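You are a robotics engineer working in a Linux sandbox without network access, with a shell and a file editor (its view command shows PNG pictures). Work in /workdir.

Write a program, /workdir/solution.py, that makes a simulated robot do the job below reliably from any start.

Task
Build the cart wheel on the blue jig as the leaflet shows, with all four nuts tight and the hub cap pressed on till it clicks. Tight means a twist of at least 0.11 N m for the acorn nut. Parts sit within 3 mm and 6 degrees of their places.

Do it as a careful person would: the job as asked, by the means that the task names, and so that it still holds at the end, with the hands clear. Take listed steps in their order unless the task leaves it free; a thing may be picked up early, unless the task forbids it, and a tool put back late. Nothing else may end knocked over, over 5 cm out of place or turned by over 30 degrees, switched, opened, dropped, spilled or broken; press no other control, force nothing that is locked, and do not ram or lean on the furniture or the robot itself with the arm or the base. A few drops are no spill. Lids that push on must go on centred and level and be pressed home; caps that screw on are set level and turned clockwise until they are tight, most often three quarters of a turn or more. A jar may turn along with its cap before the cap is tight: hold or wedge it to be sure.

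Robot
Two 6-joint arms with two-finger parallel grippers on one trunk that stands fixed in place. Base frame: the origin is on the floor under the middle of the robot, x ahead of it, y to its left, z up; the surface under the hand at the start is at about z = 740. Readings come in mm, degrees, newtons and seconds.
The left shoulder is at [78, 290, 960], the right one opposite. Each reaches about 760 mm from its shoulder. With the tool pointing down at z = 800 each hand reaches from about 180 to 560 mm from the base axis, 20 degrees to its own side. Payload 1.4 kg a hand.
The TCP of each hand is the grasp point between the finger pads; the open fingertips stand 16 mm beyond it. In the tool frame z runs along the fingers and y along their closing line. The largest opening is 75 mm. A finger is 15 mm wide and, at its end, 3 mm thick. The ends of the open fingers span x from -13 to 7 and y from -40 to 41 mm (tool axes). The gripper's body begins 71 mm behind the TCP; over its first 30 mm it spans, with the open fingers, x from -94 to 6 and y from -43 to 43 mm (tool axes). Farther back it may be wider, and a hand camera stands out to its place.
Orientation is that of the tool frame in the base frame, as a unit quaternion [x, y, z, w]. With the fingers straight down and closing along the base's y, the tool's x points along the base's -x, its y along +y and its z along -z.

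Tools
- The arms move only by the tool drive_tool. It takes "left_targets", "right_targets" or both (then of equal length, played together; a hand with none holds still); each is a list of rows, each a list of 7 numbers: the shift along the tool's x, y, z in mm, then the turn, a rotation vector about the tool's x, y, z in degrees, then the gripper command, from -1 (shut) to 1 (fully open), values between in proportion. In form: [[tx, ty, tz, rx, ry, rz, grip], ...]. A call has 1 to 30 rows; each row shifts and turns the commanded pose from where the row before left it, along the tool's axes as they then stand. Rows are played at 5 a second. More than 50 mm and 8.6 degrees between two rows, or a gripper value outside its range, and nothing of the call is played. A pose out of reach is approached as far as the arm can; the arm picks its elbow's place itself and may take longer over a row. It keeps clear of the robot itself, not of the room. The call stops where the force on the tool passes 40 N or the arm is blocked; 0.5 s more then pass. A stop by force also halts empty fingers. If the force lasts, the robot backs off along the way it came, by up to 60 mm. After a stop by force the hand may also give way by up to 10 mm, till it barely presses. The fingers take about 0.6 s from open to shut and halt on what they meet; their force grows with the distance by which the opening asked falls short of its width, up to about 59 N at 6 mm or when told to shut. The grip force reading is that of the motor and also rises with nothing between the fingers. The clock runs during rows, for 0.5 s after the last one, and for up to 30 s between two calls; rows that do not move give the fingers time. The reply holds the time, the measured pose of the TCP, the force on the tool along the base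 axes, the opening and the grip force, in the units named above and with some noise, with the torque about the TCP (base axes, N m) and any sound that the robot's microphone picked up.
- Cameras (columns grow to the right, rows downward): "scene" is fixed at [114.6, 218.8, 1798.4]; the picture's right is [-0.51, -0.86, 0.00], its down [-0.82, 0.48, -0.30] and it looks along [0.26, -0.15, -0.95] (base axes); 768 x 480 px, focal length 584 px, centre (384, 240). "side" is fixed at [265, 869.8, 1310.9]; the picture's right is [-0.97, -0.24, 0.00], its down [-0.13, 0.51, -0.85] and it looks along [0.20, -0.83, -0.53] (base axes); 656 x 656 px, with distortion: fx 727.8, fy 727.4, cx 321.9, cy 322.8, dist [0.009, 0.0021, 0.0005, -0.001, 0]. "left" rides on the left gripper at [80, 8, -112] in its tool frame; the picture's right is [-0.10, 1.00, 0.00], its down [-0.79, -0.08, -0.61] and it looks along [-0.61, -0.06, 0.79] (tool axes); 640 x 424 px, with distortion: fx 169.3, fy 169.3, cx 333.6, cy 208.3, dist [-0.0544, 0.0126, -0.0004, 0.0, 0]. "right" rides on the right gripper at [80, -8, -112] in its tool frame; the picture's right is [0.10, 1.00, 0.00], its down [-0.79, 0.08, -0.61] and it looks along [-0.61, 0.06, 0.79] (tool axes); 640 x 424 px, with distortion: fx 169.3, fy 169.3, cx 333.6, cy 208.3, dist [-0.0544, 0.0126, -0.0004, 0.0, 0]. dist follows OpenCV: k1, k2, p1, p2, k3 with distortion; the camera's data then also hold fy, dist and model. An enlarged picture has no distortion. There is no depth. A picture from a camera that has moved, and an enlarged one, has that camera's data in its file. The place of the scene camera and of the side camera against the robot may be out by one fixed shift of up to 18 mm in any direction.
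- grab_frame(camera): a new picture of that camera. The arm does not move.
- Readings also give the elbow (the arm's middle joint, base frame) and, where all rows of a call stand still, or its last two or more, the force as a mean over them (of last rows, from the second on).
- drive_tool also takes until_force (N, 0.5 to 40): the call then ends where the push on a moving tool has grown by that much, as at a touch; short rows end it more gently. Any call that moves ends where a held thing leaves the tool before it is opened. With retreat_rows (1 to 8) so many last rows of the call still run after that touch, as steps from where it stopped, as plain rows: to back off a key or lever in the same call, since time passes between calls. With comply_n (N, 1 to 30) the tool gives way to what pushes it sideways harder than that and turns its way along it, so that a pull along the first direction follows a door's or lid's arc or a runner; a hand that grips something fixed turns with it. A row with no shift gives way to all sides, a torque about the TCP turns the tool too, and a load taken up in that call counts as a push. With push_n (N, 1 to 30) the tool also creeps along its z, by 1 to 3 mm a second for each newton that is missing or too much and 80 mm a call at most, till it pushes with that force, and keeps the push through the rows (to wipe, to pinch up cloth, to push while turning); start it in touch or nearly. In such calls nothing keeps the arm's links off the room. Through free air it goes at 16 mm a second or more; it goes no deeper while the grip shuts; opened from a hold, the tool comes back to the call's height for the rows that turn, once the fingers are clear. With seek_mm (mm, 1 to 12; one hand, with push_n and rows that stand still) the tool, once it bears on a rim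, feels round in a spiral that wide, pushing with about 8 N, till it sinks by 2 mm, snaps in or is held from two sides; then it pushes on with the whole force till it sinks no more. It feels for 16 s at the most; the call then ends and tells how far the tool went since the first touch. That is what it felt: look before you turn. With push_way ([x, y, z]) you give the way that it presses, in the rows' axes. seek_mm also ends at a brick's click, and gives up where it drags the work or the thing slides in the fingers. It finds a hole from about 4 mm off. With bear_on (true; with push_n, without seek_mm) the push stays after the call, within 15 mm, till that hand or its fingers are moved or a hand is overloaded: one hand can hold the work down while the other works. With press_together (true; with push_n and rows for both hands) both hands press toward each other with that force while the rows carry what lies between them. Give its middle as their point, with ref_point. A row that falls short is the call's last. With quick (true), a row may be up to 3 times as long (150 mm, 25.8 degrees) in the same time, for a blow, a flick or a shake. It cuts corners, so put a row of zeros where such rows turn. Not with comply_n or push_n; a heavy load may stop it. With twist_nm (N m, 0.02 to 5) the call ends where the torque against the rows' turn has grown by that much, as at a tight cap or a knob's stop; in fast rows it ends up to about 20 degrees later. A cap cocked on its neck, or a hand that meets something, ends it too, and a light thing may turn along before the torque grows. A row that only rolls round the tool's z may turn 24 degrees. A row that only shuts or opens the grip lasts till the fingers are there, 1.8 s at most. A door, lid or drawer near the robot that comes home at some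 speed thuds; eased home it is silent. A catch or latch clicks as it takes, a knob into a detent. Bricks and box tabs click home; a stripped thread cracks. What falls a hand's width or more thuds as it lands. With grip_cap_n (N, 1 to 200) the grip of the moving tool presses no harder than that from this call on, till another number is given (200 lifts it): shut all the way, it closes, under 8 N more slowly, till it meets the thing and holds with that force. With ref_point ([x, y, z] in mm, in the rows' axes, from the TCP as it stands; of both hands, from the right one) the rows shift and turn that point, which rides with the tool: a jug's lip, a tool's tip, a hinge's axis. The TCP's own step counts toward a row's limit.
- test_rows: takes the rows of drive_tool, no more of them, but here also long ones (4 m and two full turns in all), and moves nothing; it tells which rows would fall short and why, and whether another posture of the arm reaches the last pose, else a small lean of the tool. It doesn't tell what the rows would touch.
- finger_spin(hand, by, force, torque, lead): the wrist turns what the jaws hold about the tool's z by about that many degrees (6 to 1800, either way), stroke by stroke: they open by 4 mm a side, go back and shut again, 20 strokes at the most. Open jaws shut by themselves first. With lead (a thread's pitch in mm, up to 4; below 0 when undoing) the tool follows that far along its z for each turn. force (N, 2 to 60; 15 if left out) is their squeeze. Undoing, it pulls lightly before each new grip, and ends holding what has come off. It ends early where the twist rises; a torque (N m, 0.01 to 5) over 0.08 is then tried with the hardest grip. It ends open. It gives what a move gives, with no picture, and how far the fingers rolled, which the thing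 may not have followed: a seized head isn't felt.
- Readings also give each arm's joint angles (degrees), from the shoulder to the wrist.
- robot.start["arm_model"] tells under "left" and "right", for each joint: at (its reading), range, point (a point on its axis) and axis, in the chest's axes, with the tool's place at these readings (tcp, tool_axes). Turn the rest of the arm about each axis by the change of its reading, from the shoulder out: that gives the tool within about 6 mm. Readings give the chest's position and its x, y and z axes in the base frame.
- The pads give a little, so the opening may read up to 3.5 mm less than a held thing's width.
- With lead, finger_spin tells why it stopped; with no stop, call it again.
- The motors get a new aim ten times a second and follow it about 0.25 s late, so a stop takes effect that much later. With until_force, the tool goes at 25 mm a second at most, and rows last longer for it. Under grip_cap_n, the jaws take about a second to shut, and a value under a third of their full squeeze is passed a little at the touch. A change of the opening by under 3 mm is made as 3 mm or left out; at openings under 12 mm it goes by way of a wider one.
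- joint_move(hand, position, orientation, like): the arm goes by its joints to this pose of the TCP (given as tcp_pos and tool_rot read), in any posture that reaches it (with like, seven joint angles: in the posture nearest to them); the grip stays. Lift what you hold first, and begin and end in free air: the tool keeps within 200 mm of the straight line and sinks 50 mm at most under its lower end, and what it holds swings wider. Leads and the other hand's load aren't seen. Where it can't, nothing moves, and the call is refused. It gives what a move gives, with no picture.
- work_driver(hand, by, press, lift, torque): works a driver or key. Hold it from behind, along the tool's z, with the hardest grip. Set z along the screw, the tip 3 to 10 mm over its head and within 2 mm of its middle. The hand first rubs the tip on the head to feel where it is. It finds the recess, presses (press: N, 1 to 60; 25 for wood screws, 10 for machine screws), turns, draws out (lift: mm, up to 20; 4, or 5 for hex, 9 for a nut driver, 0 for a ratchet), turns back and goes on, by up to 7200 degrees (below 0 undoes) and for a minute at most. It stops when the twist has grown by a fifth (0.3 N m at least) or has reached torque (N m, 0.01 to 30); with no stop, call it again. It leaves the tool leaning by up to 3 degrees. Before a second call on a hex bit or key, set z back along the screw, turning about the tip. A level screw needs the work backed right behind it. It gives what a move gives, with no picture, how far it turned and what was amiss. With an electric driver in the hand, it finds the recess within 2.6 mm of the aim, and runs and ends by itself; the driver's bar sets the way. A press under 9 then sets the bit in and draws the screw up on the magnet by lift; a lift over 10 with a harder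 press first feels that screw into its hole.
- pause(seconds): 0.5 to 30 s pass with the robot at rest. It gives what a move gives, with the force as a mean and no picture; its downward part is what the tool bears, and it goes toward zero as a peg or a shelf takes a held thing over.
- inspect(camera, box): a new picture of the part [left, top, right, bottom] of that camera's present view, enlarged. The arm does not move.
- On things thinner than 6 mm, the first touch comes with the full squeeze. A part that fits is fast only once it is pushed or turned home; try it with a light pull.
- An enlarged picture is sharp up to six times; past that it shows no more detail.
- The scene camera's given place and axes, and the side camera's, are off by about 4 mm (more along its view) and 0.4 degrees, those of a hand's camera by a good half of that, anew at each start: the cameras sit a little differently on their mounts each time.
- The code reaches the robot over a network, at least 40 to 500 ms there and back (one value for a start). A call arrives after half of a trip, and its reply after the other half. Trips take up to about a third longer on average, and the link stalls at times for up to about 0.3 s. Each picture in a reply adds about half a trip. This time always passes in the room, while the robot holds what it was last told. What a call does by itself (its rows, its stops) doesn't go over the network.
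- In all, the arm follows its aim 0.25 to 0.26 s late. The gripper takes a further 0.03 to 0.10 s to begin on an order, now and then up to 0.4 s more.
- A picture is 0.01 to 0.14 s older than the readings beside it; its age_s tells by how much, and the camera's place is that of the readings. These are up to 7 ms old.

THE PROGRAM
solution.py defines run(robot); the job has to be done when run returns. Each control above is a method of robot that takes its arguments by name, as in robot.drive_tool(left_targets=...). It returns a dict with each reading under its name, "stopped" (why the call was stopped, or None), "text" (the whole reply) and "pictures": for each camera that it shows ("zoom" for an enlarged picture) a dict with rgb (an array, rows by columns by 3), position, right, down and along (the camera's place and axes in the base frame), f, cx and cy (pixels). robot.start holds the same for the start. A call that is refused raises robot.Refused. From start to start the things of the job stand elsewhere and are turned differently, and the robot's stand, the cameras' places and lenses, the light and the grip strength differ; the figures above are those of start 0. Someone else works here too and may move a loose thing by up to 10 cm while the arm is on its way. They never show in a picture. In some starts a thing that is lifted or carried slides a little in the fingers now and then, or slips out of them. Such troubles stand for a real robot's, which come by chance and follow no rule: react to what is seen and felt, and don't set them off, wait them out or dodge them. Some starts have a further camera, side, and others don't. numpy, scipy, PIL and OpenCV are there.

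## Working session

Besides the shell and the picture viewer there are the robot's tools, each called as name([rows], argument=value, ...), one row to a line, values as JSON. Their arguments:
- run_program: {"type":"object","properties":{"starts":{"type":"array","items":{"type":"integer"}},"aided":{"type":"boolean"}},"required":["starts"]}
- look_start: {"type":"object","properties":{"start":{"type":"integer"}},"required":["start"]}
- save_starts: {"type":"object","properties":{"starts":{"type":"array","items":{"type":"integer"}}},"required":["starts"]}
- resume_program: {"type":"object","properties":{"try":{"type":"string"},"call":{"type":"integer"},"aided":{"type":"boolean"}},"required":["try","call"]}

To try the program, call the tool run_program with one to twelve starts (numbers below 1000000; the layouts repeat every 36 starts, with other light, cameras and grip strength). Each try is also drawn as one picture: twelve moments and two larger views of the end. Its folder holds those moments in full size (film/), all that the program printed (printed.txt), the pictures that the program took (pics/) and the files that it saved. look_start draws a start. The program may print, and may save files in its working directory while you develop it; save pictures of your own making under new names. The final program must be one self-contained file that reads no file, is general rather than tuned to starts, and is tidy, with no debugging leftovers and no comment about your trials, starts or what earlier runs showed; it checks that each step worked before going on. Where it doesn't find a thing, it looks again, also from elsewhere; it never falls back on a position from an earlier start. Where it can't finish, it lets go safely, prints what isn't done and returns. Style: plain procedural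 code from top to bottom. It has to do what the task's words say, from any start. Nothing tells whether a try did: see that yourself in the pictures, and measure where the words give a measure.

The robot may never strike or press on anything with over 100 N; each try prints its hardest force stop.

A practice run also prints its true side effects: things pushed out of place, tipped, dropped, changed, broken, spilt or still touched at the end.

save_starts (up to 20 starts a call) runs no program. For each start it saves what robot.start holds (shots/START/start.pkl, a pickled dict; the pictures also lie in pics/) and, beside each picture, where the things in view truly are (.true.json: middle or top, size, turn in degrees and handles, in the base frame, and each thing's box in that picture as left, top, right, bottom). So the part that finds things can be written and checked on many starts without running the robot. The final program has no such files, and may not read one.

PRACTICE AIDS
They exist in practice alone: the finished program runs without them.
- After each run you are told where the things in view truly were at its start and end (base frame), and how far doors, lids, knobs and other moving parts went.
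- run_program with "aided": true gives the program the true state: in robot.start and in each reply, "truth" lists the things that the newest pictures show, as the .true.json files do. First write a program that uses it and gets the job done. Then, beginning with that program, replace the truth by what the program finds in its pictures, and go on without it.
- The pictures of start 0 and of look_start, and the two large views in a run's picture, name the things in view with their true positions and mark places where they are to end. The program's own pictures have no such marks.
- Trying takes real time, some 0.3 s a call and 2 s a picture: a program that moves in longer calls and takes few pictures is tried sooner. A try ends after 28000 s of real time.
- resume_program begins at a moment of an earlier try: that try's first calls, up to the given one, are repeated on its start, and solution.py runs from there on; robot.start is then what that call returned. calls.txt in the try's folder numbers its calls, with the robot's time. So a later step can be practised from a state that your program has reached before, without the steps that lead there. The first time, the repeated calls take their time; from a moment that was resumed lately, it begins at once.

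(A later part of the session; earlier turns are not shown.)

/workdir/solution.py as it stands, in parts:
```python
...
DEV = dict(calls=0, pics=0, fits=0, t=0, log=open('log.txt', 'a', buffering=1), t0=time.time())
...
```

```bash
cd /workdir; cat src/p7_pick.py src/dbg.py dev/steps.py
```

```text
# ---------------------------------------------------------------- taking a part

# width between the pads, distance of their middle from the axis, height of the fingers' lowest corner, squeeze
Grip = namedtuple('Grip', 'width aside height squeeze')
GRIPS = {
    'bolt': Grip(8, 0, 8.5, 200),
    'lower bearing': Grip(28, 0, 5.2, 200),
    'spacer': Grip(18.6, 0, 14, 200),
    'red rim half': Grip(33, 0, 37, 200),
    'upper bearing': Grip(33, 0, 6, 200),
    'tyre': Grip(41.5, 83, 20, 200),
    'white rim half': Grip(9.8, 58.6, 4.7, 200),
    'washer': Grip(19, 0, 1.1, 20),
    'nut': Grip(14.1, 0, 5, 200),
    'seal': Grip(32, 0, 2.8, 40),
    'cap': Grip(40.6, 0, 13, 30),
}
# The white half is pinched aslant, so that the outer finger bears on both its flange and the foot of its wall.
SLANTS = {'white rim half': 34}
WEIGHTS = {'tyre': 3.5, 'red rim half': 1.8, 'white rim half': 1.4}
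DIP = 2.1       # how much lower the fingers take a washer that overhangs the rail's ridge
YAWS = np.arange(-100, 101, 5)


def grasp_at(kind, place, yaw, tilt, side, above=0, spare=0):
    """The hand's pose at that height over its hold on a part, with the fingers open by spare more than its width."""
    _, aside, height, _ = GRIPS[kind]
    slant = SLANTS.get(kind, 0)
    corner = [-0.8 if kind == 'washer' else -3, side * (aside + above * np.tan(slant * RAD)),
              height + above + spare / 2 * np.sin(slant * RAD)]
    return pose(rz(yaw) @ rx(-side * slant) @ pointing(0, tilt), place[:3, 3] + rz(yaw) @ corner) @ shift(*-CORNER)


def merit(hand, target, opening, things):
    """How well a hand pose suits: 0 at best, under -10 where it cannot be used."""
    q = joints_for(hand, target)
    room = min((q - LOWEST).min(), (HIGHEST - q).min())
    if room < 1:
        return -99.0
    points = apply(target, hand_points(hand, opening))
    high = points[:, 2] > points[:, 2].min() + 22
    tips, body = clearance(points[~high], things), clearance(points[high], things)
    across = -(SIDE[hand] * (points[:, 1] - world['jig']['pose'][1, 3])).min()
    camera = (target @ arms[hand]['mount'])[:3, 3]
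    trunk = max(camera[0] - 195, camera[2] - 920, abs(camera[1]) - 380)
    return (1.2 * min(room - 9, 0) + 0.1 * min(room - 25, 0) + 0.2 * min(q[2] - 55, 0)
            + 0.5 * min(tips - 5, 0) + 8 * min(tips - 0.5, 0) + min(body - 12, 0) + 0.15 * min(110 - across, 0)
            + 2 * min(trunk, 0) - 0.03 * abs(q[4] - 90) - 0.01 * abs(q[5]))


def covered(hand, target, thing, things):
    """The share of a thing that the others hide from the hand's camera."""
    points = apply(thing['pose'], np.vstack([corners(4, KINDS[thing['kind']].outer, z) for z in (2, 12)]))
    eye, unseen = (target @ arms[hand]['mount'])[:3, 3], np.zeros(len(points), bool)
    for other in things:
        if norm(other['pose'][:3, 3] - points[0]) < 160:
            back = inv(other['pose'])
            unseen |= hidden(apply(back, points), apply(back, eye), other['shape'], 1)
    return unseen.mean()


def best_swing(merits):
    """Worth, first yaw and last yaw of the best clockwise swing by a whole number of a nut's flats."""
    return max((merits[first:first + n + 1].min() + n / 4, YAWS[first + n], YAWS[first])
               for n in (12, 24) for first in range(len(YAWS) - n))


def on_ridge(thing):
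    return thing['kind'] == 'washer' and world['rail'] is not None and abs(thing['pose'][2, 3] - TABLE - RIDGE) < 5


def grasp_yaws(thing):
    """The yaws at which a part can be gripped, and what each costs: a nut by its flats, a washer across the ridge."""
    if thing['kind'] == 'nut':
        return {wrap(yaw_of(thing['pose']) + 30, 60) + turn: 0 for turn in (-60, 0, 60)}
    if on_ridge(thing):
        return {yaw_of(world['rail']) + side * turn: (70 - turn) ** 2 / 200 for side in (1, -1) for turn in range(40, 71, 5)}
    return dict.fromkeys(YAWS, 0)


def best_grasp(thing, things, like=None):
    """Worth, hand, yaw, tilt and side of the grasp that suits best both where the part lies and at its seat."""
    kind, place = thing['kind'], thing['pose']
    seat = shift(z=SEATS[kind].release) @ thing['seat']
    width, aside, symmetry = GRIPS[kind].width, GRIPS[kind].aside, KINDS[kind].symmetry
    around = [other for other in things if other is not thing]
    costs = grasp_yaws(thing)
    yaws = np.array(list(costs))
    ways = list(itertools.product(SIDE, range(0 if kind in SLANTS else 12, 55, 6), (1, -1) if aside else (0,)))
    if like:
        yaws = yaws[abs(yaws - like[1]) <= max(15, abs(yaws - like[1]).min())]
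        ways = [way for way in ways if way[0] == like[0] and abs(way[1] - like[2]) < 7 and way[2] == like[3]]
    best = (-np.inf,)
    for hand, tilt, side in ways:
        grasps = [grasp_at(kind, place, yaw, tilt, side, 0, 14) for yaw in yaws]
        here = np.array([merit(hand, grasp, width + 14, around) for grasp in grasps])
        if here.max() + 6 * (kind == 'nut') < best[0]:
            continue
        here -= [8 * covered(hand, grasp, thing, around) if worth > -45 else 0 for grasp, worth in zip(grasps, here)]
        there = np.array([merit(hand, grasp_at(kind, seat, yaw, tilt, side, 0, 10), width + 10, assembly()) for yaw in YAWS])
        for yaw, score in zip(yaws, here):
            fitting = abs(wrap(YAWS - yaw_of(seat) - yaw + yaw_of(place), symmetry or 5)) < 2.6
            score += there[fitting].max() if kind != 'nut' else best_swing(there)[0]
            best = max(best, (score - 0.05 * tilt - costs[yaw], hand, yaw, tilt, side))
    dbg('grasp', kind, best)  #D
    return best


def choose_grasp(thing, like=None):
    worth, *grasp = best_grasp(thing, everything(), like)
    if worth < -45:
        raise Trouble(f"no hand can take the {thing['kind']}")
    return grasp


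def assembly():
    """The jig and the parts on it that can still be seen."""
    inside = ('lower bearing', 'spacer') if any(thing['kind'] == 'upper bearing' for thing in world['built']) else ()
    return [world['jig'], *(thing for thing in world['built'] if thing['kind'] not in inside)]


def find_again(hand, thing, reach, rise, turn=None):
    """Measures a loose part against the hand. What it stands on is known, which corrects the hand's height."""
    kind = KINDS[thing['kind']]
    view = look(hand, apply(thing['pose'], (0, 0, kind.face * 0.6)), 2.4 * kind.outer + 2 * reach + 22)
    trial = dict(thing)
    if not view or locate([view], trial, reach, [t for t in everything() if t is not thing], turn, rise) < 0.45:
        dbg('find_again failed', trial.get('match'))  #D
        return False
    dbg('find_again', thing['kind'], trial['match'], trial['count'], untwist(inv(thing['pose']) @ trial['pose']))  #D
    thing['pose'] = stood(trial, thing['pose'][2, 3])
    arms[hand]['patch'] = shift(z=thing['pose'][2, 3] - trial['pose'][2, 3]) @ arms[hand]['patch']
    return True


def play_in_hand(thing, size=1.0):
    """The ways in which a held part can lie otherwise than thought: along the pads, and turned about its axis."""
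    kind, back = thing['kind'], thing['pose'][:3, :3].T
    loose = 1.5 if GRIPS[kind].aside else 0.15
    ways = block_diag(back * [1.5, loose, 1.5], back * [2 * loose, 3, 2 * loose])
    return size * np.c_[ways, [0, 0, 0, 0, 0, 4 if KINDS[kind].symmetry else 0]]


def measure_held(views, part, screens=()):
    """Measures a held part: where it was, and failing that farther round and turned between the pads."""
    start, place = part['pose'], place_of(part, views)
    axes = (place @ inv(start))[:3, [0, 2]].T
    pivot = shift(*CORNER * [0, 0, 0.7])
    turns = [(0, tilt, 0) for tilt in (0, 4, -4, 8, -8, 14, -14, 22, -22)]
    if GRIPS[part['kind']].aside:
        spins = (0, 3, -3, 6, -6) if KINDS[part['kind']].symmetry else (0,)
        turns = list(itertools.product(np.arange(-6, 7, 2), (0, 3, -3), spins))
    best, match = start, 0.37
    for reach, turns in ((2.4, [(0, 0, 0)]), (9, turns)):
        shifts, trials = grid(*((way, reach, reach / (6 if reach < 3 else 13)) for way in axes)), []
        for roll, tilt, spin in turns:
            part['pose'] = pivot @ pose(rx(roll) @ ry(tilt)) @ inv(pivot) @ start @ pose(rz(spin))
            step_by, score = best_shift(views, [part], shifts, screens)
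            trials.append((score - norm((roll, tilt, spin)) / 400, start @ inv(place) @ step_by @ place_of(part, views)))
        part['pose'] = max(trials, key=lambda trial: trial[0])[1]
        fit(views, [part], [(part, play_in_hand(part))], screens, reaches=(6, 4, 3, 2, 2))
        if part['match'] > match + 0.08:
            best, match = part['pose'], part['match']
        if match > 0.75:
            break
    part.update(pose=best, match=match)
    return best is not start


def measure_built(views, part, screens):
    """Measures a part that has been set in, and rests anywhere on the way to its seat."""
    kind, start = part['kind'], part['pose']
    reach = SEATS[kind].entry / 2 + 2
    shifts = grid(((1, 0, 0), 0.8, 0.8), ((0, 1, 0), 0.8, 0.8), ((0, 0, 1), reach, 0.6)) + [0, 0, reach - 2]
    part['pose'] = part['seat'] @ pose(rz(yaw_of(start) - yaw_of(part['seat'])))
    part['pose'] = best_shift(views, [part], shifts, screens)[0] @ part['pose']
    fit(views, [part], [(part, [1, 1, 1.5, 2, 2, 4 if KINDS[kind].symmetry else 0])], screens, reaches=(6, 4, 3, 2, 2))
    if part['match'] < 0.4:
        part['pose'] = start
    return part['match'] > 0.4


def close_on(hand, kind, target):
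    """Shuts the fingers. Where they stand aslant, the hand sinks meanwhile, so that the lower one stays low."""
    width, _, _, squeeze = GRIPS[kind]
    if kind in SLANTS:
        path = line_to(hand, hand_pose(hand), shift(z=-3) @ target, 2)
        follow(hand, path, np.linspace(arms[hand]['opening'], width + 4, len(path)), free=False)
    set_fingers(hand, 0, 5, grip_cap_n=squeeze)


def land_astride(hand, thing, way):
    """Sets the fingertips down on what a flat part lies on, on both sides of its middle; False if that fails."""
    for beyond in (4, 5, 6, 6, 6):
        target = grasp_at(thing['kind'], thing['pose'], *way)
        corner = apply(target, CORNER)
        start = shift(*-3 * shoulder_way(hand, corner)[0]) @ target
        if miss_of(hand, start, CORNER)[2] > 1.5:
            move(hand, start, pace=3, free=False)
        settle(hand, start, CORNER, (1, 1, 1.5, 2, 2, 3))
        sink(hand, corner, beyond - miss_of(hand, target, CORNER)[2])
        if not find_again(hand, thing, 3, 3):
            return False
        miss = miss_of(hand, grasp_at(thing['kind'], thing['pose'], *way), CORNER)[:3] @ rz(way[0])
        dbg('   landed', miss)  #D
        if abs(miss[0]) < 2.2 and abs(miss[1]) < 2.5 and miss[2] > -0.8:
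            return True
    return False


def holds(hand, kind):
    return -4.5 < arms[hand]['width'] - GRIPS[kind].width < 3


def hold(hand, part, grip):
    forget(part)
    part.update(hand=hand, holder=hand, pose=grip)
    arms[hand]['held'] = part


def take(part):
    """Picks a loose part up; False if it is not where it was seen, or the fingers have missed it."""
    kind = part['kind']
    width, aside, height, _ = GRIPS[kind]
    hand, *way = choose_grasp(part)
    arm, top = arms[hand], max(tube[5] for tube in part['shape']['tubes'])
    doubt = 20 if kind == 'washer' else 15
    travel(hand, grasp_at(kind, part['pose'], *way, top - height + 35), min(width + 30, 75))
    if not find_again(hand, part, doubt, doubt + 1, 8 if KINDS[kind].outer > 50 else None):
        return False
    _, *way = choose_grasp(part, (hand, *way))
    flat, dip = kind == 'washer' and not on_ridge(part), DIP * on_ridge(part)
    spare = 8 if flat else 16
    for above, reach, allowed in ((top - height + 8, 5, 2.5), (4 - 2 * dip, 2.5, 1.2)):
        target = grasp_at(kind, part['pose'], *way, above, spare)
        move(hand, target, pace=10, opening=width + spare)
        settle(hand, target, CORNER, (allowed, allowed, 2, 2, 2, 2), 3)
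        if not find_again(hand, part, reach, reach, 5):
            return False
    if not flat:
        settle(hand, grasp_at(kind, part['pose'], *way, -dip, spare), CORNER, (1.2, 1.2, 0.7, 1.5, 1.5, 1.5))
    elif not land_astride(hand, part, way):
        return False
    target, before = grasp_at(kind, part['pose'], *way), hand_pose(hand)
    dbg('at grasp', miss_of(hand, target, CORNER)[:3] @ rz(way[0]))  #D
    close_on(hand, kind, target)
    dbg('closed', arm['width'], miss_of(hand, target, CORNER)[:3] @ rz(way[0]), arm['force'])  #D
    if not holds(hand, kind) or norm(miss_of(hand, before, CORNER)[:3]) > 8:
        relax(hand, width + spare)
        move(hand, grasp_at(kind, part['pose'], *way, top - height + 20), pace=8)
        return False
    grip = inv(target if aside else before) @ part['pose']
    grip[1, 3] = (inv(target) @ part['pose'])[1, 3]
    part['home'] = inv(arm['patch']) @ part['pose']
    hold(hand, part, grip)
    move(hand, shift(z=25) @ hand_pose(hand), pace=8)
    view = look(hand, place_of(part)[:3, 3], 2.4 * KINDS[kind].outer + 30)
    seen = view and measure_held([view], part)
    dbg('in hand', arm['width'], part['match'], part['count'], untwist(inv(grip) @ part['pose']), arm['force'])  #D
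    if aside and not seen:
        raise Trouble(f'the {kind} hangs askew in the fingers')
    return True


def open_hand(part):
    """Opens the fingers and draws the hand up, along the fingers where they stand aslant."""
    hand, place = part['holder'], place_of(part)
    away = unit((hand_pose(hand)[:3, 3] - place[:3, 3]) * [1, 1, 0]) * np.tan(SLANTS.get(part['kind'], 0) * RAD)
    part['grip'] = part['pose']
    with suppress(Slip):
        relax(hand, GRIPS[part['kind']].width + 12)
    part.update(holder=None, pose=place)
    arms[hand]['held'] = None
    move(hand, shift(*35 * away[:2], 35) @ hand_pose(hand), pace=8)


def put_back(part):
    """Sets a held part down where it was taken."""
    hand, home = part['holder'], part['home']
    arms[hand]['patch'] = np.eye(4)
    with suppress(Slip):
        if norm(offset(part, home)[:2]) > 15:
            travel(hand, over(part, home, 20))
        move(hand, over(part, home, 3), pace=5)
        sink(hand, home[:3, 3], offset(part, home)[2] + 1.5)
    open_hand(part)


def bare_table(hand):
    """Places in the hand's easy reach round which its camera shows nothing but the table."""
    travel(hand, within_reach(hand, (380, 300 * SIDE[hand], TABLE + 225), 0, 5), 75)
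    ground, tone, open_ground = table_map(picture_of(hand, [90, 0, 550, 305]), everything())
    bare = (open_ground > 0) & (colour_share(tone, 'wood') > 0.5)
    room = cv2.distanceTransform(bare.astype('u1'), cv2.DIST_L2, 3) * CELL
    spots = ground[::8, ::8][room[::8, ::8] > 24] * [1, 1, 0] + [0, 0, TABLE]
    return [spot for spot in spots if 320 < spot[0] < 520 and 140 < spot[1] * SIDE[hand] < 530]


def free_place(part, spots):
    """The pose, on one of the spots, in which a held part is best laid down."""
    hand, things = part['holder'], everything()

    def worth(place):
        room = min(norm(place[:2, 3] - thing['pose'][:2, 3]) - (KINDS[thing['kind']].outer if thing['kind'] in KINDS else 130)
                   for thing in things)
        return merit(hand, over(part, place, 0), 33, things) + min(room - 40, 0)
    return max((facing(part, shift(*spot), heading(hand, spot)) for spot in spots), key=worth, default=part['home'])

# ---------------------------------------------------------------- DEV
import pickle, time, os, copy
np.set_printoptions(precision=2, suppress=True, linewidth=200)
DEV = dict(calls=0, pics=0, fits=0, t=0, log=open('log.txt', 'a', buffering=1), t0=time.time())
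def dbg(*a):
    print(f"[{DEV['calls']}|{DEV['t']:.0f}s]", *[f'{x:.2f}' if isinstance(x, (float, np.floating)) else x for x in a], file=DEV['log'])
class Abort(Exception): pass
class Spy:
    def __init__(s, r): s.r = r; s.start = r.start; s.Refused = r.Refused
    def __getattr__(s, name):
        def call(**kw):
            if DEV['t'] > DEV.get('limit', 1e9): DEV['limit'] = 1e9; raise Abort()
            out = getattr(s.r, name)(**kw); DEV['calls'] += 1; DEV['t'] = out.get('time', DEV['t'])
            if name in ('inspect', 'grab_frame'): DEV['pics'] += 1
            else:
                DEV['reply'] = out
                for l in out['text'].split('\n'):
                    if not l.startswith(('stops so far', 'time', 'left_', 'right_', 'chest', 'left joints', 'right joints')): dbg('   >>', l[:300])
            if 'truth' in out: DEV['truth'] = out['truth']
            return out
        return call
_picture_of, _fit = picture_of, fit
def picture_of(hand, box):
    v = _picture_of(hand, box); v['n'] = DEV['pics']; v['call'] = DEV['calls']; return v
def lite(x):
    if isinstance(x, dict) and 'rgb' in x: return {k: copy.deepcopy(v) for k, v in x.items() if k not in ('rgb', 'slopes', 'fingers')}
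    return {k: copy.deepcopy(v) for k, v in x.items() if k != 'shape'}
def keep(tag, views, things=(), **more):
    with open('views.pkl', 'ab') as f:
        pickle.dump(dict(tag=tag, views=[lite(v) for v in views if v], things=[lite(t) for t in things], mounts={h: arms[h]['mount'] for h in arms}, **more), f)
def fit(views, things, free, screens=(), **kw):
    allt = [*things, *screens]; items = [*views, *allt]
    pre = [lite(x) for x in items]
    _fit(views, things, free, screens, **kw)
    DEV['fits'] += 1
    keep('fit', views, allt, n=len(things), pre=pre, free=[([x is i for x in items].index(True), s) for i, s in free], kw=kw, call=DEV['calls'], id=DEV['fits'])
def checkpoint(name):
    w = {k: v for k, v in world.items() if k != 'robot'}
    pickle.dump((w, arms, DEV['calls']), open(f'state_{name}.pkl', 'wb')); dbg('CHECKPOINT', name, f"real {time.time()-DEV['t0']:.0f} cpu {time.process_time():.0f}")
def restore(robot, path):
    w, a, DEV['calls'] = pickle.load(open(path, 'rb')); world.update(w, robot=robot, heard=[]); arms.update(a)
    for t in [world['jig'], *world['loose'], *world['built'], *[x['held'] for x in arms.values() if x['held']]]: t['shape'] = SHAPES[t['kind']]
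    world.setdefault('rail',None)
    for t in world['built']:
        if 'seat' in t: t['shape']=BUILT_SHAPES.get(t['kind'],t['shape'])
_enter=enter
def enter(part):
    if DROPS and part['kind']=='washer' and len(world['built'])==12 and not DEV.get('dropped') and int(world['jig']['pose'][0,3]*1000)%2:
        DEV['dropped']=1; h=part['holder']
        move(h,shift(*(world['jig']['pose'][:3,:3]@[-12,28,0]))@hand_pose(h),pace=6); dbg('DROP')
        set_fingers(h,30); raise Slip('dropped on purpose')
    _enter(part)
DROPS=0
def run(robot):
    if FROM: restore(Spy(robot),f'/workdir/runs/{FROM}.pkl')
    else:
        wake(Spy(robot)); get_ready(); checkpoint('cal')
        survey(); dbg('missing',missing(),[(t['kind'][:3],*t['pose'][:2,3].round()) for t in world['loose']]); find_rail(); checkpoint('s'); fetch_washers(); dbg('washers',[t['pose'][:3,3].round() for t in world['loose'] if t['kind']=='washer']); checkpoint('0')
    try:
        for i in range(len(world['built']),UPTO):
            DEV['limit']=DEV['t']+(750 if LEAFLET[i][0]=='nut' else 550) if DEV['t'] else 1e9
            dbg('STEP',i,LEAFLET[i]);build_in(*LEAFLET[i]);checkpoint(str(i+1))
    except (Trouble,Abort) as e:
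        DEV['limit']=1e9
        dbg('TROUBLE',e); print('TROUBLE',i,repr(e)); checkpoint('trouble')
        for h in SIDE: world['robot'].grab_frame(camera=h)
    clear_away()
```

```bash
cd /workdir; cat > final.sh <<'E'
#!/bin/bash
cd /workdir; cat src/p[0-9]*.py | grep -v '  #D$' > solution.py; python -m py_compile solution.py && grep -n "dbg\|DEV" solution.py; wc -l solution.py
E
chmod +x final.sh; ./final.sh; rm -rf /tmp/src_046; cp -r src /tmp/src_046; grep -n "STEP\|RESTS\|TROUBLE\|SLIP" runs/046_start0/log.txt | sed 's/  */ /g' | cut -c1-200
```

```text
2025 solution.py
67:[88|113s] STEP 0 ('bolt', (28.28, -28.28))
91:[133|163s] RESTS bolt [ 0.28 -0.01 -0.13 -0.25 0.77 0.19] 0.08
93:[133|163s] STEP 1 ('bolt', (28.28, 28.28))
112:[171|217s] RESTS bolt [-0.06 0.04 0.01 0.49 -0.01 1.07] 0.82
114:[171|217s] STEP 2 ('bolt', (-28.28, -28.28))
133:[208|264s] RESTS bolt [-0.02 -0.31 -0. 0.12 -0.33 0.49] 0.87
135:[208|264s] STEP 3 ('bolt', (-28.28, 28.28))
154:[243|304s] RESTS bolt [-0.15 -0.4 0.07 -0.32 0.18 0.8 ] 0.93
156:[243|304s] STEP 4 ('lower bearing', (0, 0))
192:[296|372s] RESTS lower bearing [ 0.29 -0.34 0.36 -0.06 -0.03 0.57] 0.88
194:[296|372s] STEP 5 ('spacer', (0, 0))
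222:[349|432s] RESTS spacer [-0.12 -0.07 -0.16 0. 0.57 0.17] 0.82
224:[349|432s] STEP 6 ('red rim half', (0, 0))
268:[420|506s] RESTS red rim half [ 0.7 -0.58 5.03 -3.21 -2.29 1.94] 0.97
288:[457|544s] RESTS red rim half [ 0.56 -0.61 4.92 -3.1 -2.23 0.69] 0.90
310:[503|618s] TROUBLE the red rim half does not get onto its seat
```

```bash
cd /workdir; W=230 ./lg 046_start0 | awk '/STEP 6/{p=1} p' | head -120
```

```text
[349|432s] STEP 6 ('red rim half', (0, 0))
[349|432s] grasp red rim half ((-1.9978015787818766), 'right', (20), 24, 0)
[351|436s] find_again red rim half 0.95 234 [1.15 1.42 -3.07 -0.35 0.18 0.02]
[351|436s] grasp red rim half ((-1.9930866393536442), 'right', (20), 24, 0)
[353|439s] find_again red rim half 0.98 230 [0.3 0.52 0.66 -0.25 0.02 -0.07]
[358|444s] find_again red rim half 0.94 218 [0.31 0.09 0.19 -0.24 -0.07 0.12]
[361|447s] at grasp [-0.6 1.08 -0.42]
[362|448s] closed 33.20 [-0.63 0.98 -0.34] [-2.7 -1.5 3.2]
[364|450s] in hand 33.20 0.95 212 [-0.1 -0.2 -0.18 -0.25 -0.03 -0.15] [0.7 -0.2 -5.]
[368|458s] sight 265 [('jig', 0.91, 164), ('red', 0.89, 356)] [-0.18 -0.09 -0.22 -0.26 0.16 -0.29] [0.38 -0.51 -0.02] [1.87 -0.38 2.38]
[371|461s] sight 267 [('jig', 0.92, 180), ('red', 0.93, 357)] [0.27 0.06 0.13 0.11 -0.33 0.16] [-0.24 -0.03 0.17] [0.57 -0.11 -0.09]
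[372|462s] line 1 0.89 [0.35 0.33 -1.11 0.21 -0.13 0.18]
[374|462s] sight 269 [('jig', 0.91, 175), ('red', 0.92, 358)] [-0.07 -0.01 0.07 -0.02 -0.01 0.03] [-0.14 0.07 0.02] [-0.78 -0.03 -0.6]
[374|462s] line 0 1.82 [0.43 0.14 -0.18 0.22 -0.07 0.16]
[377|465s] sight 271 [('jig', 0.92, 177), ('red', 0.91, 356)] [-0.02 -0.01 0.05 0.04 -0.01 -0.] [-0.04 -0.05 -0.2] [-1.07 0.36 -0.93]
[377|465s] enter [0.92 0.55 18.67 0.2 0.07 0.11] [-3.2 -2.4 -1.6]
[380|469s] sight 273 [('jig', 0.91, 199), ('red', 0.93, 327)] [0.34 0.04 0.16 0.13 -0.42 0.36] [-0.38 -0.13 -0.36] [-0.09 0.43 -0.3]
[380|469s] enter [-1.51 -1.13 10.02 -0.4 0.54 0.49] [0.2 -0.8 0.7]
[383|471s] sight 275 [('jig', 0.91, 200), ('red', 0.91, 328)] [0.04 0.02 -0.03 0.02 -0.02 0.27] [0.05 -0.07 -0.01] [-0.89 0.07 -1.67]
[383|471s] lead 1 [-1.43 -1.06 9.82 -0.25 0.39 0.68] [4. 3.2 6.7]
[386|474s] sight 277 [('jig', 0.93, 201), ('red', 0.94, 327)] [0.49 -0.01 0.07 0.01 -0.65 -0.82] [-0.13 0.09 0.03] [-0.88 0.31 -0.76]
[386|474s] lead 4 [0.84 -0.37 7.32 0.06 -0.96 -0.18] [-1.9 -0.1 5.7]
[389|477s] sight 279 [('jig', 0.84, 201), ('red', 0.81, 336)] [-0.15 -0.07 0.13 -0.1 0.13 0.02] [1.01 0.02 -2.01] [0.62 0.1 0.44]
[389|477s] lead 7 [0.55 -0.45 7.4 -0.26 -0.83 0.] [-5.9 -3.7 7.]
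[392|479s] sight 281 [('jig', 0.93, 198), ('red', 0.93, 333)] [0.2 0.02 -0.12 0.08 -0.15 -0.49] [-1. 0.12 1.78] [-0.51 0.33 -0.77]
[392|479s] lead 10 [0.85 -0.4 7.12 -0.33 -1.06 -0.32] [-1. 0. 11.9]
[395|482s] sight 283 [('jig', 0.91, 198), ('red', 0.92, 331)] [0.04 0.02 0.01 -0.03 -0.06 0.64] [0.17 0.11 0.15] [-0.6 0.56 -0.88]
[395|482s] lead 13 [0.86 -0.49 6.83 -0.68 -1.16 0.52] [-4.7 -2.5 13.4]
[398|485s] sight 285 [('jig', 0.93, 199), ('red', 0.93, 325)] [0.33 0.01 0. 0.02 -0.34 0.08] [-0.08 -0.02 -0.12] [-0.25 0.01 -0.77]
[398|485s] lead 16 [0.84 -0.49 6.3 -1.32 -1.6 1.2] [-2.2 0.9 17.1]
[401|487s] sight 287 [('jig', 0.9, 208), ('red', 0.94, 323)] [0.68 -0.04 0.09 -0.04 -0.9 -0.24] [-0.07 0.08 -0.3] [-1.11 0.12 -0.61]
[401|487s] lead 19 [0.89 -0.53 5.67 -1.78 -2.44 1.88] [-1.7 1.3 19.8]
[404|490s] sight 289 [('jig', 0.91, 212), ('red', 0.93, 327)] [0.96 -0.03 0.2 0.02 -1.35 -0.65] [-0.05 0.01 0.09] [-0.88 0.74 -0.7]
[404|490s] lead 22 [0.9 -0.55 5.07 -2.38 -3.26 2.13] [-3.5 -1. 22.2]
[407|493s] sight 291 [('jig', 0.9, 208), ('red', 0.92, 327)] [0.17 0.03 -0.08 -0.01 -0.16 -0.23] [0.1 -0.01 0.] [-1.69 0.56 -1.72]
[407|493s] lead 25 [0.89 -0.63 4.88 -2.93 -2.65 1.99] [0.1 2.8 24.9]
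[410|495s] sight 294 [('jig', 0.88, 216), ('red', 0.87, 326)] [0.11 -0. 0.02 -0.02 -0.1 -0.65] [0.07 -0.25 -0.25] [-4.51 0.97 -4.53]
[410|495s] lead 28 [0.86 -0.74 4.46 -3.15 -2.32 1.25] [-4. -1.1 27.9]
[413|498s] sight 296 [('jig', 0.91, 206), ('red', 0.91, 327)] [-0.01 0.02 -0.01 0.05 0.01 0.32] [0.05 -0.01 0.05] [-0.75 -0.18 -1.5]
[413|498s] lead 28 [0.85 -0.69 4.73 -2.92 -2.6 1.74] [-0.9 2. 30.5]
[416|501s] sight 298 [('jig', 0.92, 206), ('red', 0.93, 325)] [0.01 0.03 0. 0.04 -0.01 0.] [-0.06 0.18 0.06] [0.12 -0.33 -0.02]
[416|501s] lead 31 [0.91 -0.7 4.79 -2.89 -2.66 1.87] [1.1 2.8 33.2]
[420|506s] UNSURE [('left', 0.8347061276435852, 194), ('right', 0.26493367552757263, 188)]
[420|506s] sight 301 [('jig', 0.62, 277), ('red', 0.97, 154)] [-0.2 0.12 0.26 -0.31 0.38 0.09] [-0.62 0.28 0.52]
[420|506s] RESTS red rim half [0.7 -0.58 5.03 -3.21 -2.29 1.94] 0.97
[423|510s] sight 304 [('jig', 0.77, 239), ('red', 0.36, 338)] [0. 0. 0. 0. 0. -0.] [0.48 -0.29 -0.54] [11.38 -3.38 5.51]
[432|518s] sight 307 [('jig', 0.77, 237), ('red', 0.65, 320)] [7.91 0.71 2.96 0.27 -4.63 1.35] [-0.18 0.05 0.01] [0.06 0.52 1.3]
[435|521s] sight 310 [('jig', 0.82, 202), ('red', 0.62, 324)] [-0.03 -0.08 0.09 -0.07 0.04 0.04] [-0.07 0.02 0.12] [-0.16 -1.56 1.03]
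[435|521s] lead 1 [0.56 0.87 10.97 1.17 -4.01 2.41] [-7.2 -4.5 2.9]
[438|524s] sight 313 [('jig', 0.79, 208), ('red', 0.74, 314)] [-0.03 -0.1 0.12 -0.11 -0.06 0.32] [0.04 0.04 0.1] [1.24 -1.99 2.23]
[438|524s] lead 4 [1.15 -0.56 7.98 0.38 -3.35 2.83] [-3.6 -0.1 7.7]
[441|527s] sight 316 [('jig', 0.75, 196), ('red', 0.7, 313)] [0.18 -0.07 0.28 0.06 -0.35 -0.51] [-0.29 0.21 0.02] [2. -0.9 1.9]
[441|527s] lead 7 [3.68 0.81 5.27 -0.03 -3.42 2.51] [0.6 3.3 12.3]
[444|530s] sight 319 [('jig', 0.78, 214), ('red', 0.74, 317)] [1.49 0.11 0.11 0.22 -1.94 -1.06] [0.28 -0.16 -0.14] [-1.82 1.27 -3.03]
[444|530s] lead 10 [2.91 0.22 4.86 -0.41 -4.51 1.63] [-1. 2.5 12.4]
[447|533s] sight 321 [('jig', 0.91, 216), ('red', 0.94, 318)] [0.66 0.11 -0.19 -0.07 -0.74 -1.03] [0.05 0.06 -0.31] [-2.92 1.63 -1.6]
[447|533s] lead 13 [1.27 -0.47 5.62 -0.69 -4.95 0.77] [-2.4 0.6 16.8]
[450|536s] sight 324 [('jig', 0.81, 187), ('red', 0.69, 312)] [-0.19 -0. 0.22 0.06 0.14 0.14] [-0.26 0.04 0.02] [3.7 -3.85 0.36]
[450|536s] lead 16 [3.94 -0.3 5.75 -0.75 -4.88 0.99] [-4.9 -0.8 20.2]
[453|539s] UNSURE [('left', 0.825109601020813, 183), ('right', 0.3395477831363678, 120)]
[453|539s] sight 328 [('jig', 0.75, 235), ('red', 0.37, 122)] [0. -0. 0. -0. -0. -0.] [0.49 -0.02 0.06]
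[453|539s] lead 19 [-8.43 -9.7 -1.54 1.25 -7.59 1.38] [4.1 3.7 21.2]
[457|544s] UNSURE [('left', 0.7019221186637878, 245), ('right', 0.30581870675086975, 237)]
[457|544s] sight 331 [('jig', 0.55, 331), ('red', 0.9, 147)] [10.05 8.89 5. -4.28 5.45 -0.46] [-0.24 0.16 0.39]
[457|544s] RESTS red rim half [0.56 -0.61 4.92 -3.1 -2.23 0.69] 0.90
[460|547s] sight 333 [('jig', 0.92, 220), ('red', 0.93, 327)] [0.66 0.21 0.69 1.94 -2.4 0.32] [-0.03 -0.07 -0.13] [2.31 1.23 2.45]
[469|556s] sight 335 [('jig', 0.93, 225), ('red', 0.94, 318)] [3.72 0.61 -0.1 0.58 -3.7 0.71] [0.14 -0.12 0.25] [0.45 1.17 2.01]
[470|559s] lead 1 [-117.1 -81.86 2.25 10.68 -15.75 -0.5] [1.4 3. 14.8]
[473|562s] sight 338 [('jig', 0.9, 213), ('red', 0.82, 242)] [5. 0.72 1.52 0.21 -0.42 -3.75] [-0.02 0.64 -0.33] [-3.24 0.58 -0.53]
[473|562s] lead 1 [-96.82 -71.58 -3.08 2.2 -4.07 -4.31] [-6.4 -4. 2.7]
[478|569s] identify [398.27 -45.28 770.] [('red rim half', 0.61, 204)]
[478|569s] grasp red rim half ((-2.312576128774447), 'right', (35), 24, 0)
[480|575s] find_again failed 0.38
[483|579s] identify [396.93 -45.09 770.] [('red rim half', 0.61, 204)]
[483|579s] grasp red rim half ((-2.4255295358804307), 'right', (35), 24, 0)
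[485|585s] find_again failed 0.37
[488|589s] identify [397.63 -45. 770.] [('red rim half', 0.62, 207)]
[488|589s] grasp red rim half ((-2.310998702638277), 'right', (35), 24, 0)
[490|594s] find_again failed 0.37
[493|598s] identify [397.74 -43.53 770.] [('red rim half', 0.6, 206)]
[493|598s] grasp red rim half ((-2.3130805621135195), 'right', (35), 24, 0)
[495|604s] find_again failed 0.37
[498|608s] identify [399. -44.12 770.] [('red rim half', 0.58, 206)]
[498|608s] grasp red rim half ((-2.3109241000925427), 'right', (35), 24, 0)
[500|614s] find_again failed 0.40
[503|618s] identify [398.14 -43.84 770.] [('red rim half', 0.63, 207)]
[503|618s] TROUBLE the red rim half does not get onto its seat
[503|618s] CHECKPOINT trouble real 828 cpu 76
TROUBLE 6 Trouble('the red rim half does not get onto its seat')
```

```bash
cd /workdir; cat src/p4_shapes.py; cat dev/pics.py; C=2 W=600 python dev/pics.py 046_start0 383 416 420 457
```

```text
# ---------------------------------------------------------------- the shapes

def shape(rings=(), sides=(), tubes=(), balls=(), lines=(), hulls=(), profiles=(), margin=0.5):
    """Edges and bodies. Rings are (r, z), sides (r, low, high), tubes (inner, outer, low, high), balls (z, r);
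    a profile is a chain of (r, z) along a turned surface, of which only the outline shows."""
    def centred(items):
        return [(0, 0, *item) for item in items]
    return {'rings': centred(rings), 'sides': centred(sides), 'tubes': centred(tubes), 'balls': centred(balls),
            'lines': list(lines), 'hulls': [ConvexHull(corners).equations for corners in hulls],
            'profiles': centred(profiles), 'margin': margin}


def merged(*shapes):
    out = {key: [item for one in shapes for item in one[key]] for key in shapes[0] if key != 'margin'}
    return {**out, 'margin': shapes[0]['margin']}


def moved(one, x, y):
    out = {key: [(item[0] + x, item[1] + y, *item[2:]) for item in one[key]]
           for key in ('rings', 'sides', 'tubes', 'balls', 'profiles')}
    out['lines'] = [(a + [x, y, 0], b + [x, y, 0]) for a, b in one['lines']]
    out['hulls'] = [np.c_[p[:, :3], p[:, 3] - p[:, :2] @ [x, y]] for p in one['hulls']]
    return {**out, 'margin': one['margin']}


def corners(count, across, z, turn=0.0):
    a = (turn + (np.arange(count) + 0.5) * 360 / count) * RAD
    r = across / 2 / np.cos(np.pi / count)
    return np.c_[r * np.cos(a), r * np.sin(a), np.full(count, z)]


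def loop(points):
    return [(points[i - 1], points[i]) for i in range(len(points))]


def hexagon(across, low, high):
    """A six-sided prism with its flats towards x."""
    foot, top = corners(6, across, low), corners(6, across, high)
    return shape(lines=loop(foot) + loop(top) + list(zip(foot, top)), hulls=[np.vstack([foot, top])])


def bore(r, low, high):
    return [(r + 1, high), (r, high), (r, low), (r + 1, low)]


def at_studs(one):
    return merged(*(moved(one, x, y) for x, y in STUDS))


STUDS = [(x, y) for x in (28.28, -28.28) for y in (-28.28, 28.28)]
POST_TOP, PIN_TOP = 40.5, 72.3
PLATE = corners(4, 170, 10.0)
DISH = [(55, 0.4), (61.7, 0.4), (62.65, 1.4), (62.65, 13.25), (69.7, 13.25), (69.9, 14.6), (69.3, 15.4), (60.8, 15.4),
        (59.3, 12.8), (59.3, 3)]
WASHER = [(4.8, 3), (4.4, 2.6), (4.4, 0.4), (4.8, 0), (9.07, 0), (9.47, 0.4), (9.47, 2.6), (9.07, 3)]
SEAL = [(10, 0), (15.1, 0), (16.06, 1), (16.06, 6.8), (15.1, 7.8), (7.2, 7.8), (6.37, 6.9), (6.37, 0)]
CAP = [(10, 0), (19.9, 0), (20.3, 0.4), (20.3, 27.7), (19.5, 30.7), (5, 30.7)]
SHOULDER = [(101.3, 32.2), (98.9, 34.9), (92, 39.9), (65.1, 41.5), (62.9, 39.2)]

SHAPES = {
    'jig': merged(
        shape(rings=[(4.1, PIN_TOP), (10, 12.8)], sides=[(5.9, 13, 70)], tubes=[(0, 5.9, 0, 71)],
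              lines=loop(PLATE) + loop(corners(4, 170, 1.0)), hulls=[np.vstack([PLATE, corners(4, 170, 0.0)])]),
        at_studs(shape(rings=[(12.03, POST_TOP)], sides=[(12.03, 10, POST_TOP)], tubes=[(7.3, 12.03, 0, POST_TOP)],
                       lines=loop(corners(6, 13.55, POST_TOP, 30)))),
        *(moved(shape(lines=loop(corners(6, 10, 13.8))), x, y) for x in (72, -72) for y in (72, -72))),
    'bolt': merged(hexagon(13.05, 0.75, 5.3), shape(rings=[(2.95, 22.2)], sides=[(3.95, 6, 20)], tubes=[(0, 3.85, 0, 20.5)])),
    'lower bearing': shape(rings=[(16.47, 0.3), (11.77, 12), (8.47, 12), (7.04, 12)], sides=[(13.85, 4, 11)],
                           tubes=[(6.2, 14, 0, 11.2), (6.2, 16.3, 0.6, 2)]),
    'upper bearing': shape(rings=[(14, 0.7), (16.55, 11.5), (11.8, 12), (8.55, 12), (6.7, 12)], sides=[(14, 1, 9)],
                           tubes=[(6.2, 14, 0.7, 11.2), (6.2, 16.5, 10.3, 11.5)]),
    'spacer': shape(rings=[(9.3, 1.2), (9.3, 28), (6.15, 28.1)], sides=[(9.3, 2, 27)], tubes=[(6.15, 9.3, 1.2, 28)]),
    'red rim half': merged(
        shape(rings=[(70, 1.9), (62.4, 32.5), (14.05, 52.7)], sides=[(16.5, 36, 51)],
              tubes=[(60, 69.5, 0, 1.9), (14.05, 62.4, 0, 32.5), (14.05, 16.5, 0, 52)]),
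        at_studs(shape(rings=[(4.75, 33.5)]))),
    'tyre': shape(profiles=[SHOULDER + [(r, 42 - z) for r, z in SHOULDER[::-1]] + SHOULDER[:2]],
                  tubes=[(63, 101, 10, 32), (63, 91, 2.8, 39.2), (65.3, 72, 1, 41)]),
    'white rim half': merged(
        shape(rings=[(17.5, 3)], profiles=[DISH, bore(17.5, 0, 3)],
              tubes=[(17.7, 62, -0.6, -0.4), (59.6, 62.4, 1.2, 13), (60.4, 62.4, 12, 14.5), (60.9, 69.6, 13.4, 15.2)]),
        at_studs(shape(rings=[(4.75, 3)], profiles=[bore(4.75, 0, 3)]))),
    'washer': shape(profiles=[WASHER + WASHER[:2]], sides=[(9.47, 0, 3)], tubes=[(4.6, 9.3, 0.3, 2.7)]),
    'nut': merged(hexagon(14.15, 0, 16), shape(balls=[(16.2, 6.5)], tubes=[(0, 5.5, 0, 20)])),
    'seal': shape(profiles=[SEAL], rings=[(16.06, 6.9)], sides=[(16.06, 1, 6.8)], tubes=[(6.5, 15.9, 0.8, 7)]),
    'cap': shape(profiles=[CAP], sides=[(20.3, 1, 26.7)], tubes=[(0, 20, 0.4, 27.7), (0, 19.3, 1, 30.6)]),
}
BUILT_SHAPES = {
    'white rim half': merged(shape(rings=[(17.5, 3)], profiles=[DISH],
                                   tubes=[(17.7, 62, 0, 2.8), *(tube[2:] for tube in SHAPES['white rim half']['tubes'][1:])]),
                             at_studs(shape(rings=[(4.75, 3)]))),
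}

# One finger in the hand's frame, y counted from its pad: the tip, the part behind it, and its edges in the picture.
CORNER = np.array([4.0, 0, 16.8])
KNUCKLE = [[4.4, 0, -10.2], [4.4, 7.6, -10.2], [-30.5, 0, -10.2], [-29, 7.6, -10.2]]
FINGER = [np.array([[4, 0, 16.9], [4.6, 2.5, 16.9], [-7.6, 0, 16.4], [-7.6, 2.5, 16.4], *KNUCKLE]),
          np.array([*KNUCKLE, [5, 0, -58], [5, 27, -52], [-70, 0, -58], [-66, 27, -52]])]
FINGER_EDGE = np.array([[4.67, 12.16, -22], [4.34, 7.56, -10.24], [4.6, 2.45, 16.93], [3.44, 0, 16.93],
                        [-7.57, -0.04, 16.44], [-28.56, 0.35, -8]])
PALM = np.array(list(itertools.product((-94, 8), (-50, 50), (-71, -190))), float)


def thing_of(kind, place, holder=None):
    return {'kind': kind, 'shape': SHAPES[kind], 'pose': place, 'holder': holder}


def both_fingers(points, width):
    return [(points + [0, width / 2, 0]) * [1, s, 1] for s in (1, -1)]


def finger_shape(width):
    return shape(lines=[edge for points in both_fingers(FINGER_EDGE, width) for edge in loop(points)[1:]])


def fingers_of(view):
    if 'fingers' not in view:
        hulls = [points for part in FINGER for points in both_fingers(part, view['width'])]
        view['fingers'] = {'kind': 'fingers', 'holder': view['hand'], 'pose': np.eye(4),
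                           'shape': shape(hulls=[*hulls, PALM], margin=0.7)}
    return view['fingers']


def hand_points(hand, width):
    """Points all over the fingers, the palm and the camera."""
    camera = arms[hand]['mount']
    bodies = [*(points for part in FINGER for points in both_fingers(part, width)), PALM,
              apply(camera, list(itertools.product((-16, 16), (-16, 16), (-26, 6))))]
    return np.vstack([(body[:, None] + body)[np.triu_indices(8)] / 2 for body in bodies])


def clearance(points, things):
    """The least distance of the points from the things and the table."""
    least = points[:, 2].min() - TABLE
    for thing in things:
        if norm(points - thing['pose'][:3, 3], axis=1).min() > 150:
            continue
        local = apply(inv(thing['pose']), points)
        for x, y, inner, outer, low, high in thing['shape']['tubes']:
            r = np.hypot(local[:, 0] - x, local[:, 1] - y)
            gaps = [r - outer, (inner or -99) - r, low - local[:, 2], local[:, 2] - high]
            least = min(least, np.max(gaps, axis=0).min())
        for planes in thing['shape']['hulls']:
            least = min(least, (local @ planes[:, :3].T + planes[:, 3]).max(1).min())
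    return least

# pics.py run call call ... : the pictures taken at (or first after) those calls
exec(open('dev/off.py').read())
run='runs/'+sys.argv[1];R=records(run,'fit');ims=[]
for c in map(int,sys.argv[2:]):
    rs=[r for r in R if r['call']>=c];r=[x for x in rs if x['call']==rs[0]['call']][-1]
    V,T=revive(r)
    for v in V: ims.append(draw(v,[] if os.environ.get('RAW') else T[:r['n']],V,T[r['n']:],gamma=float(os.environ.get('G',1)))[::-1,::-1].copy());cv2.putText(ims[-1],f"{r['call']} {v['hand']}",(3,16),0,.55,(0,255,255),1)
sheet(ims,'v/a.png',int(os.environ.get('C',3)),int(os.environ.get('W',480)))
```

View /workdir/v/a.png

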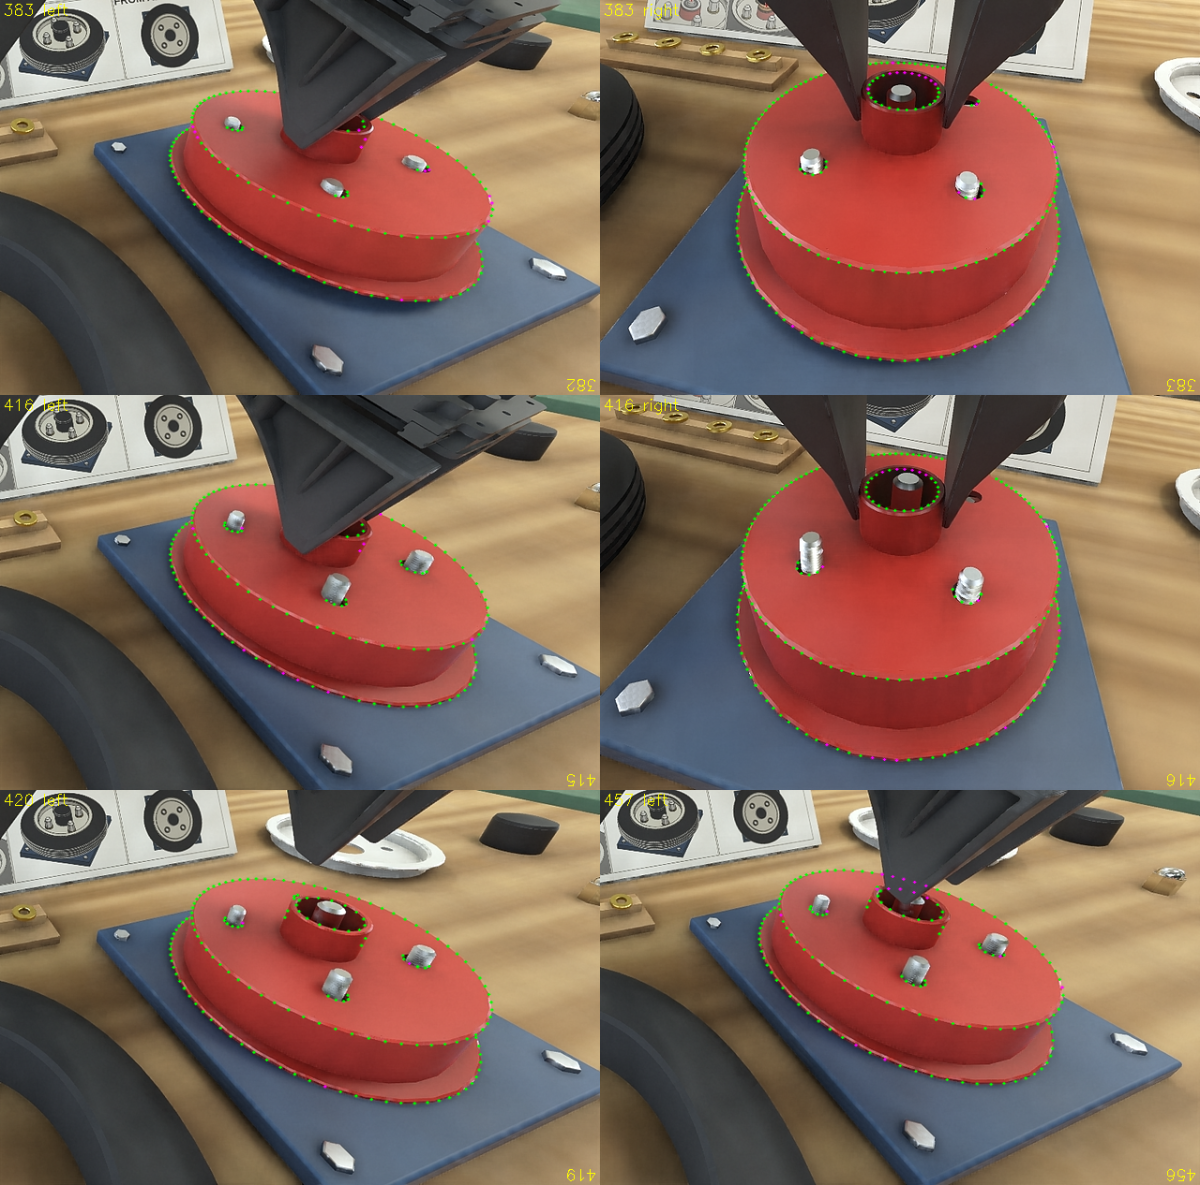

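```bash
cd /workdir; W=230 ./lg 046_start0 | awk '/STEP 0/{p=1} /STEP 1 /{p=0} p' ; RAW=1 C=2 W=600 python dev/pics.py 046_start0 120 133 243 371
```

```text
[88|113s] STEP 0 ('bolt', (28.28, -28.28))
[88|113s] grasp bolt ((-2.5887802332045533), 'right', (60), 24, 0)
[90|121s] find_again bolt 0.82 84 [1.54 5.58 -0.49 0.1 -0.01 0.58]
[90|121s] grasp bolt ((-2.5744861287444145), 'right', (60), 24, 0)
[92|124s] find_again bolt 0.88 96 [0.22 -0.08 0.63 0.01 -0.05 -0.17]
[94|126s] find_again bolt 0.88 103 [0.03 0.17 -0.35 0.09 -0.02 -0.05]
[95|127s] at grasp [-0.35 0.27 0.74]
[96|128s] closed 6.00 [-0.72 0.36 0.75] [-1.2 -2.4 2.1]
[98|130s] in hand 6.00 0.91 61 [-0.16 -0.13 -0.27 0.01 0.01 0.64] [0.5 -0.8 -2.9]
[102|138s] sight 140 [('jig', 0.92, 386), ('bol', 0.95, 79)] [0.13 0.18 -0.23 -0.14 0.12 0.5] [-0.66 0.16 -1.5] [-1.61 1.19 -2.91]
[105|141s] sight 142 [('jig', 0.91, 624), ('bol', 0.9, 68)] [0.21 0.28 -0.24 -0.07 0.06 0.23] [0.03 -0.14 0.16] [0.35 -0.49 -0.06]
[108|144s] line 3 4.88 [-2.27 -1.53 0. 0.04 0.17 0.28]
[110|144s] sight 144 [('jig', 0.91, 630), ('bol', 0.89, 68)] [0.02 0.02 -0.06 -0.07 0.07 0.19] [0.01 0.07 0.15] [0.3 0.02 0.47]
[112|147s] line 2 6.47 [-0.86 -0.44 0.47 0.27 -0.08 0.42]
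[114|147s] sight 146 [('jig', 0.9, 618), ('bol', 0.99, 77)] [-0.03 -0.01 0.02 -0.03 0.02 -0.18] [-0.06 0.07 0.29] [-0.19 -0.11 -0.15]
[114|147s] line 0 6.70 [-0.8 -0.55 0.7 0.24 -0.05 0.2]
[117|149s] sight 148 [('jig', 0.9, 631), ('bol', 0.95, 57)] [0.06 0.05 -0.05 0.03 -0.01 0.02] [0.14 0.02 0.02] [-0.03 -0.07 -0.42]
[117|149s] enter [-0.78 -0.65 4.2 -0.13 0.54 0.24] [-2.2 -1.2 1.3]
[120|152s] sight 150 [('jig', 0.91, 641), ('bol', 0.87, 31)] [-0.1 -0.12 0.14 -0.11 0.09 -0.04] [-0.01 -0.16 -0.] [-0.36 0.02 -0.22]
[120|152s] enter [0.28 -0.01 -0.13 -0.25 0.77 0.19] [1.1 0.7 4.4]
[124|157s] sight 152 [('jig', 0.9, 655), ('bol', 0.09, 55)] [-0. 0. -0. -0. -0. -0.] [0.03 -0.17 0.21] [1.22 -0.2 1.49]
[127|159s] sight 154 [('jig', 0.9, 683), ('bol', 0.2, 57)] [-0. 0. -0. -0. -0. -0.] [0.77 -0.08 0.9] [-0.33 0.03 -0.03]
[130|161s] sight 156 [('jig', 0.9, 580), ('bol', 0.16, 55)] [-0. 0. -0. -0. -0. -0.] [-0.78 -1.2 -2.14] [0.04 -0.03 0.08]
[133|163s] sight 158 [('jig', 0.92, 652), ('bol', 0.08, 60)] [-0. 0. -0. -0. -0. -0.] [0.18 0.61 1.52] [-0.12 0.01 -0.06]
[133|163s] RESTS bolt [0.28 -0.01 -0.13 -0.25 0.77 0.19] 0.08
[133|163s] CHECKPOINT 1 real 236 cpu 27
```

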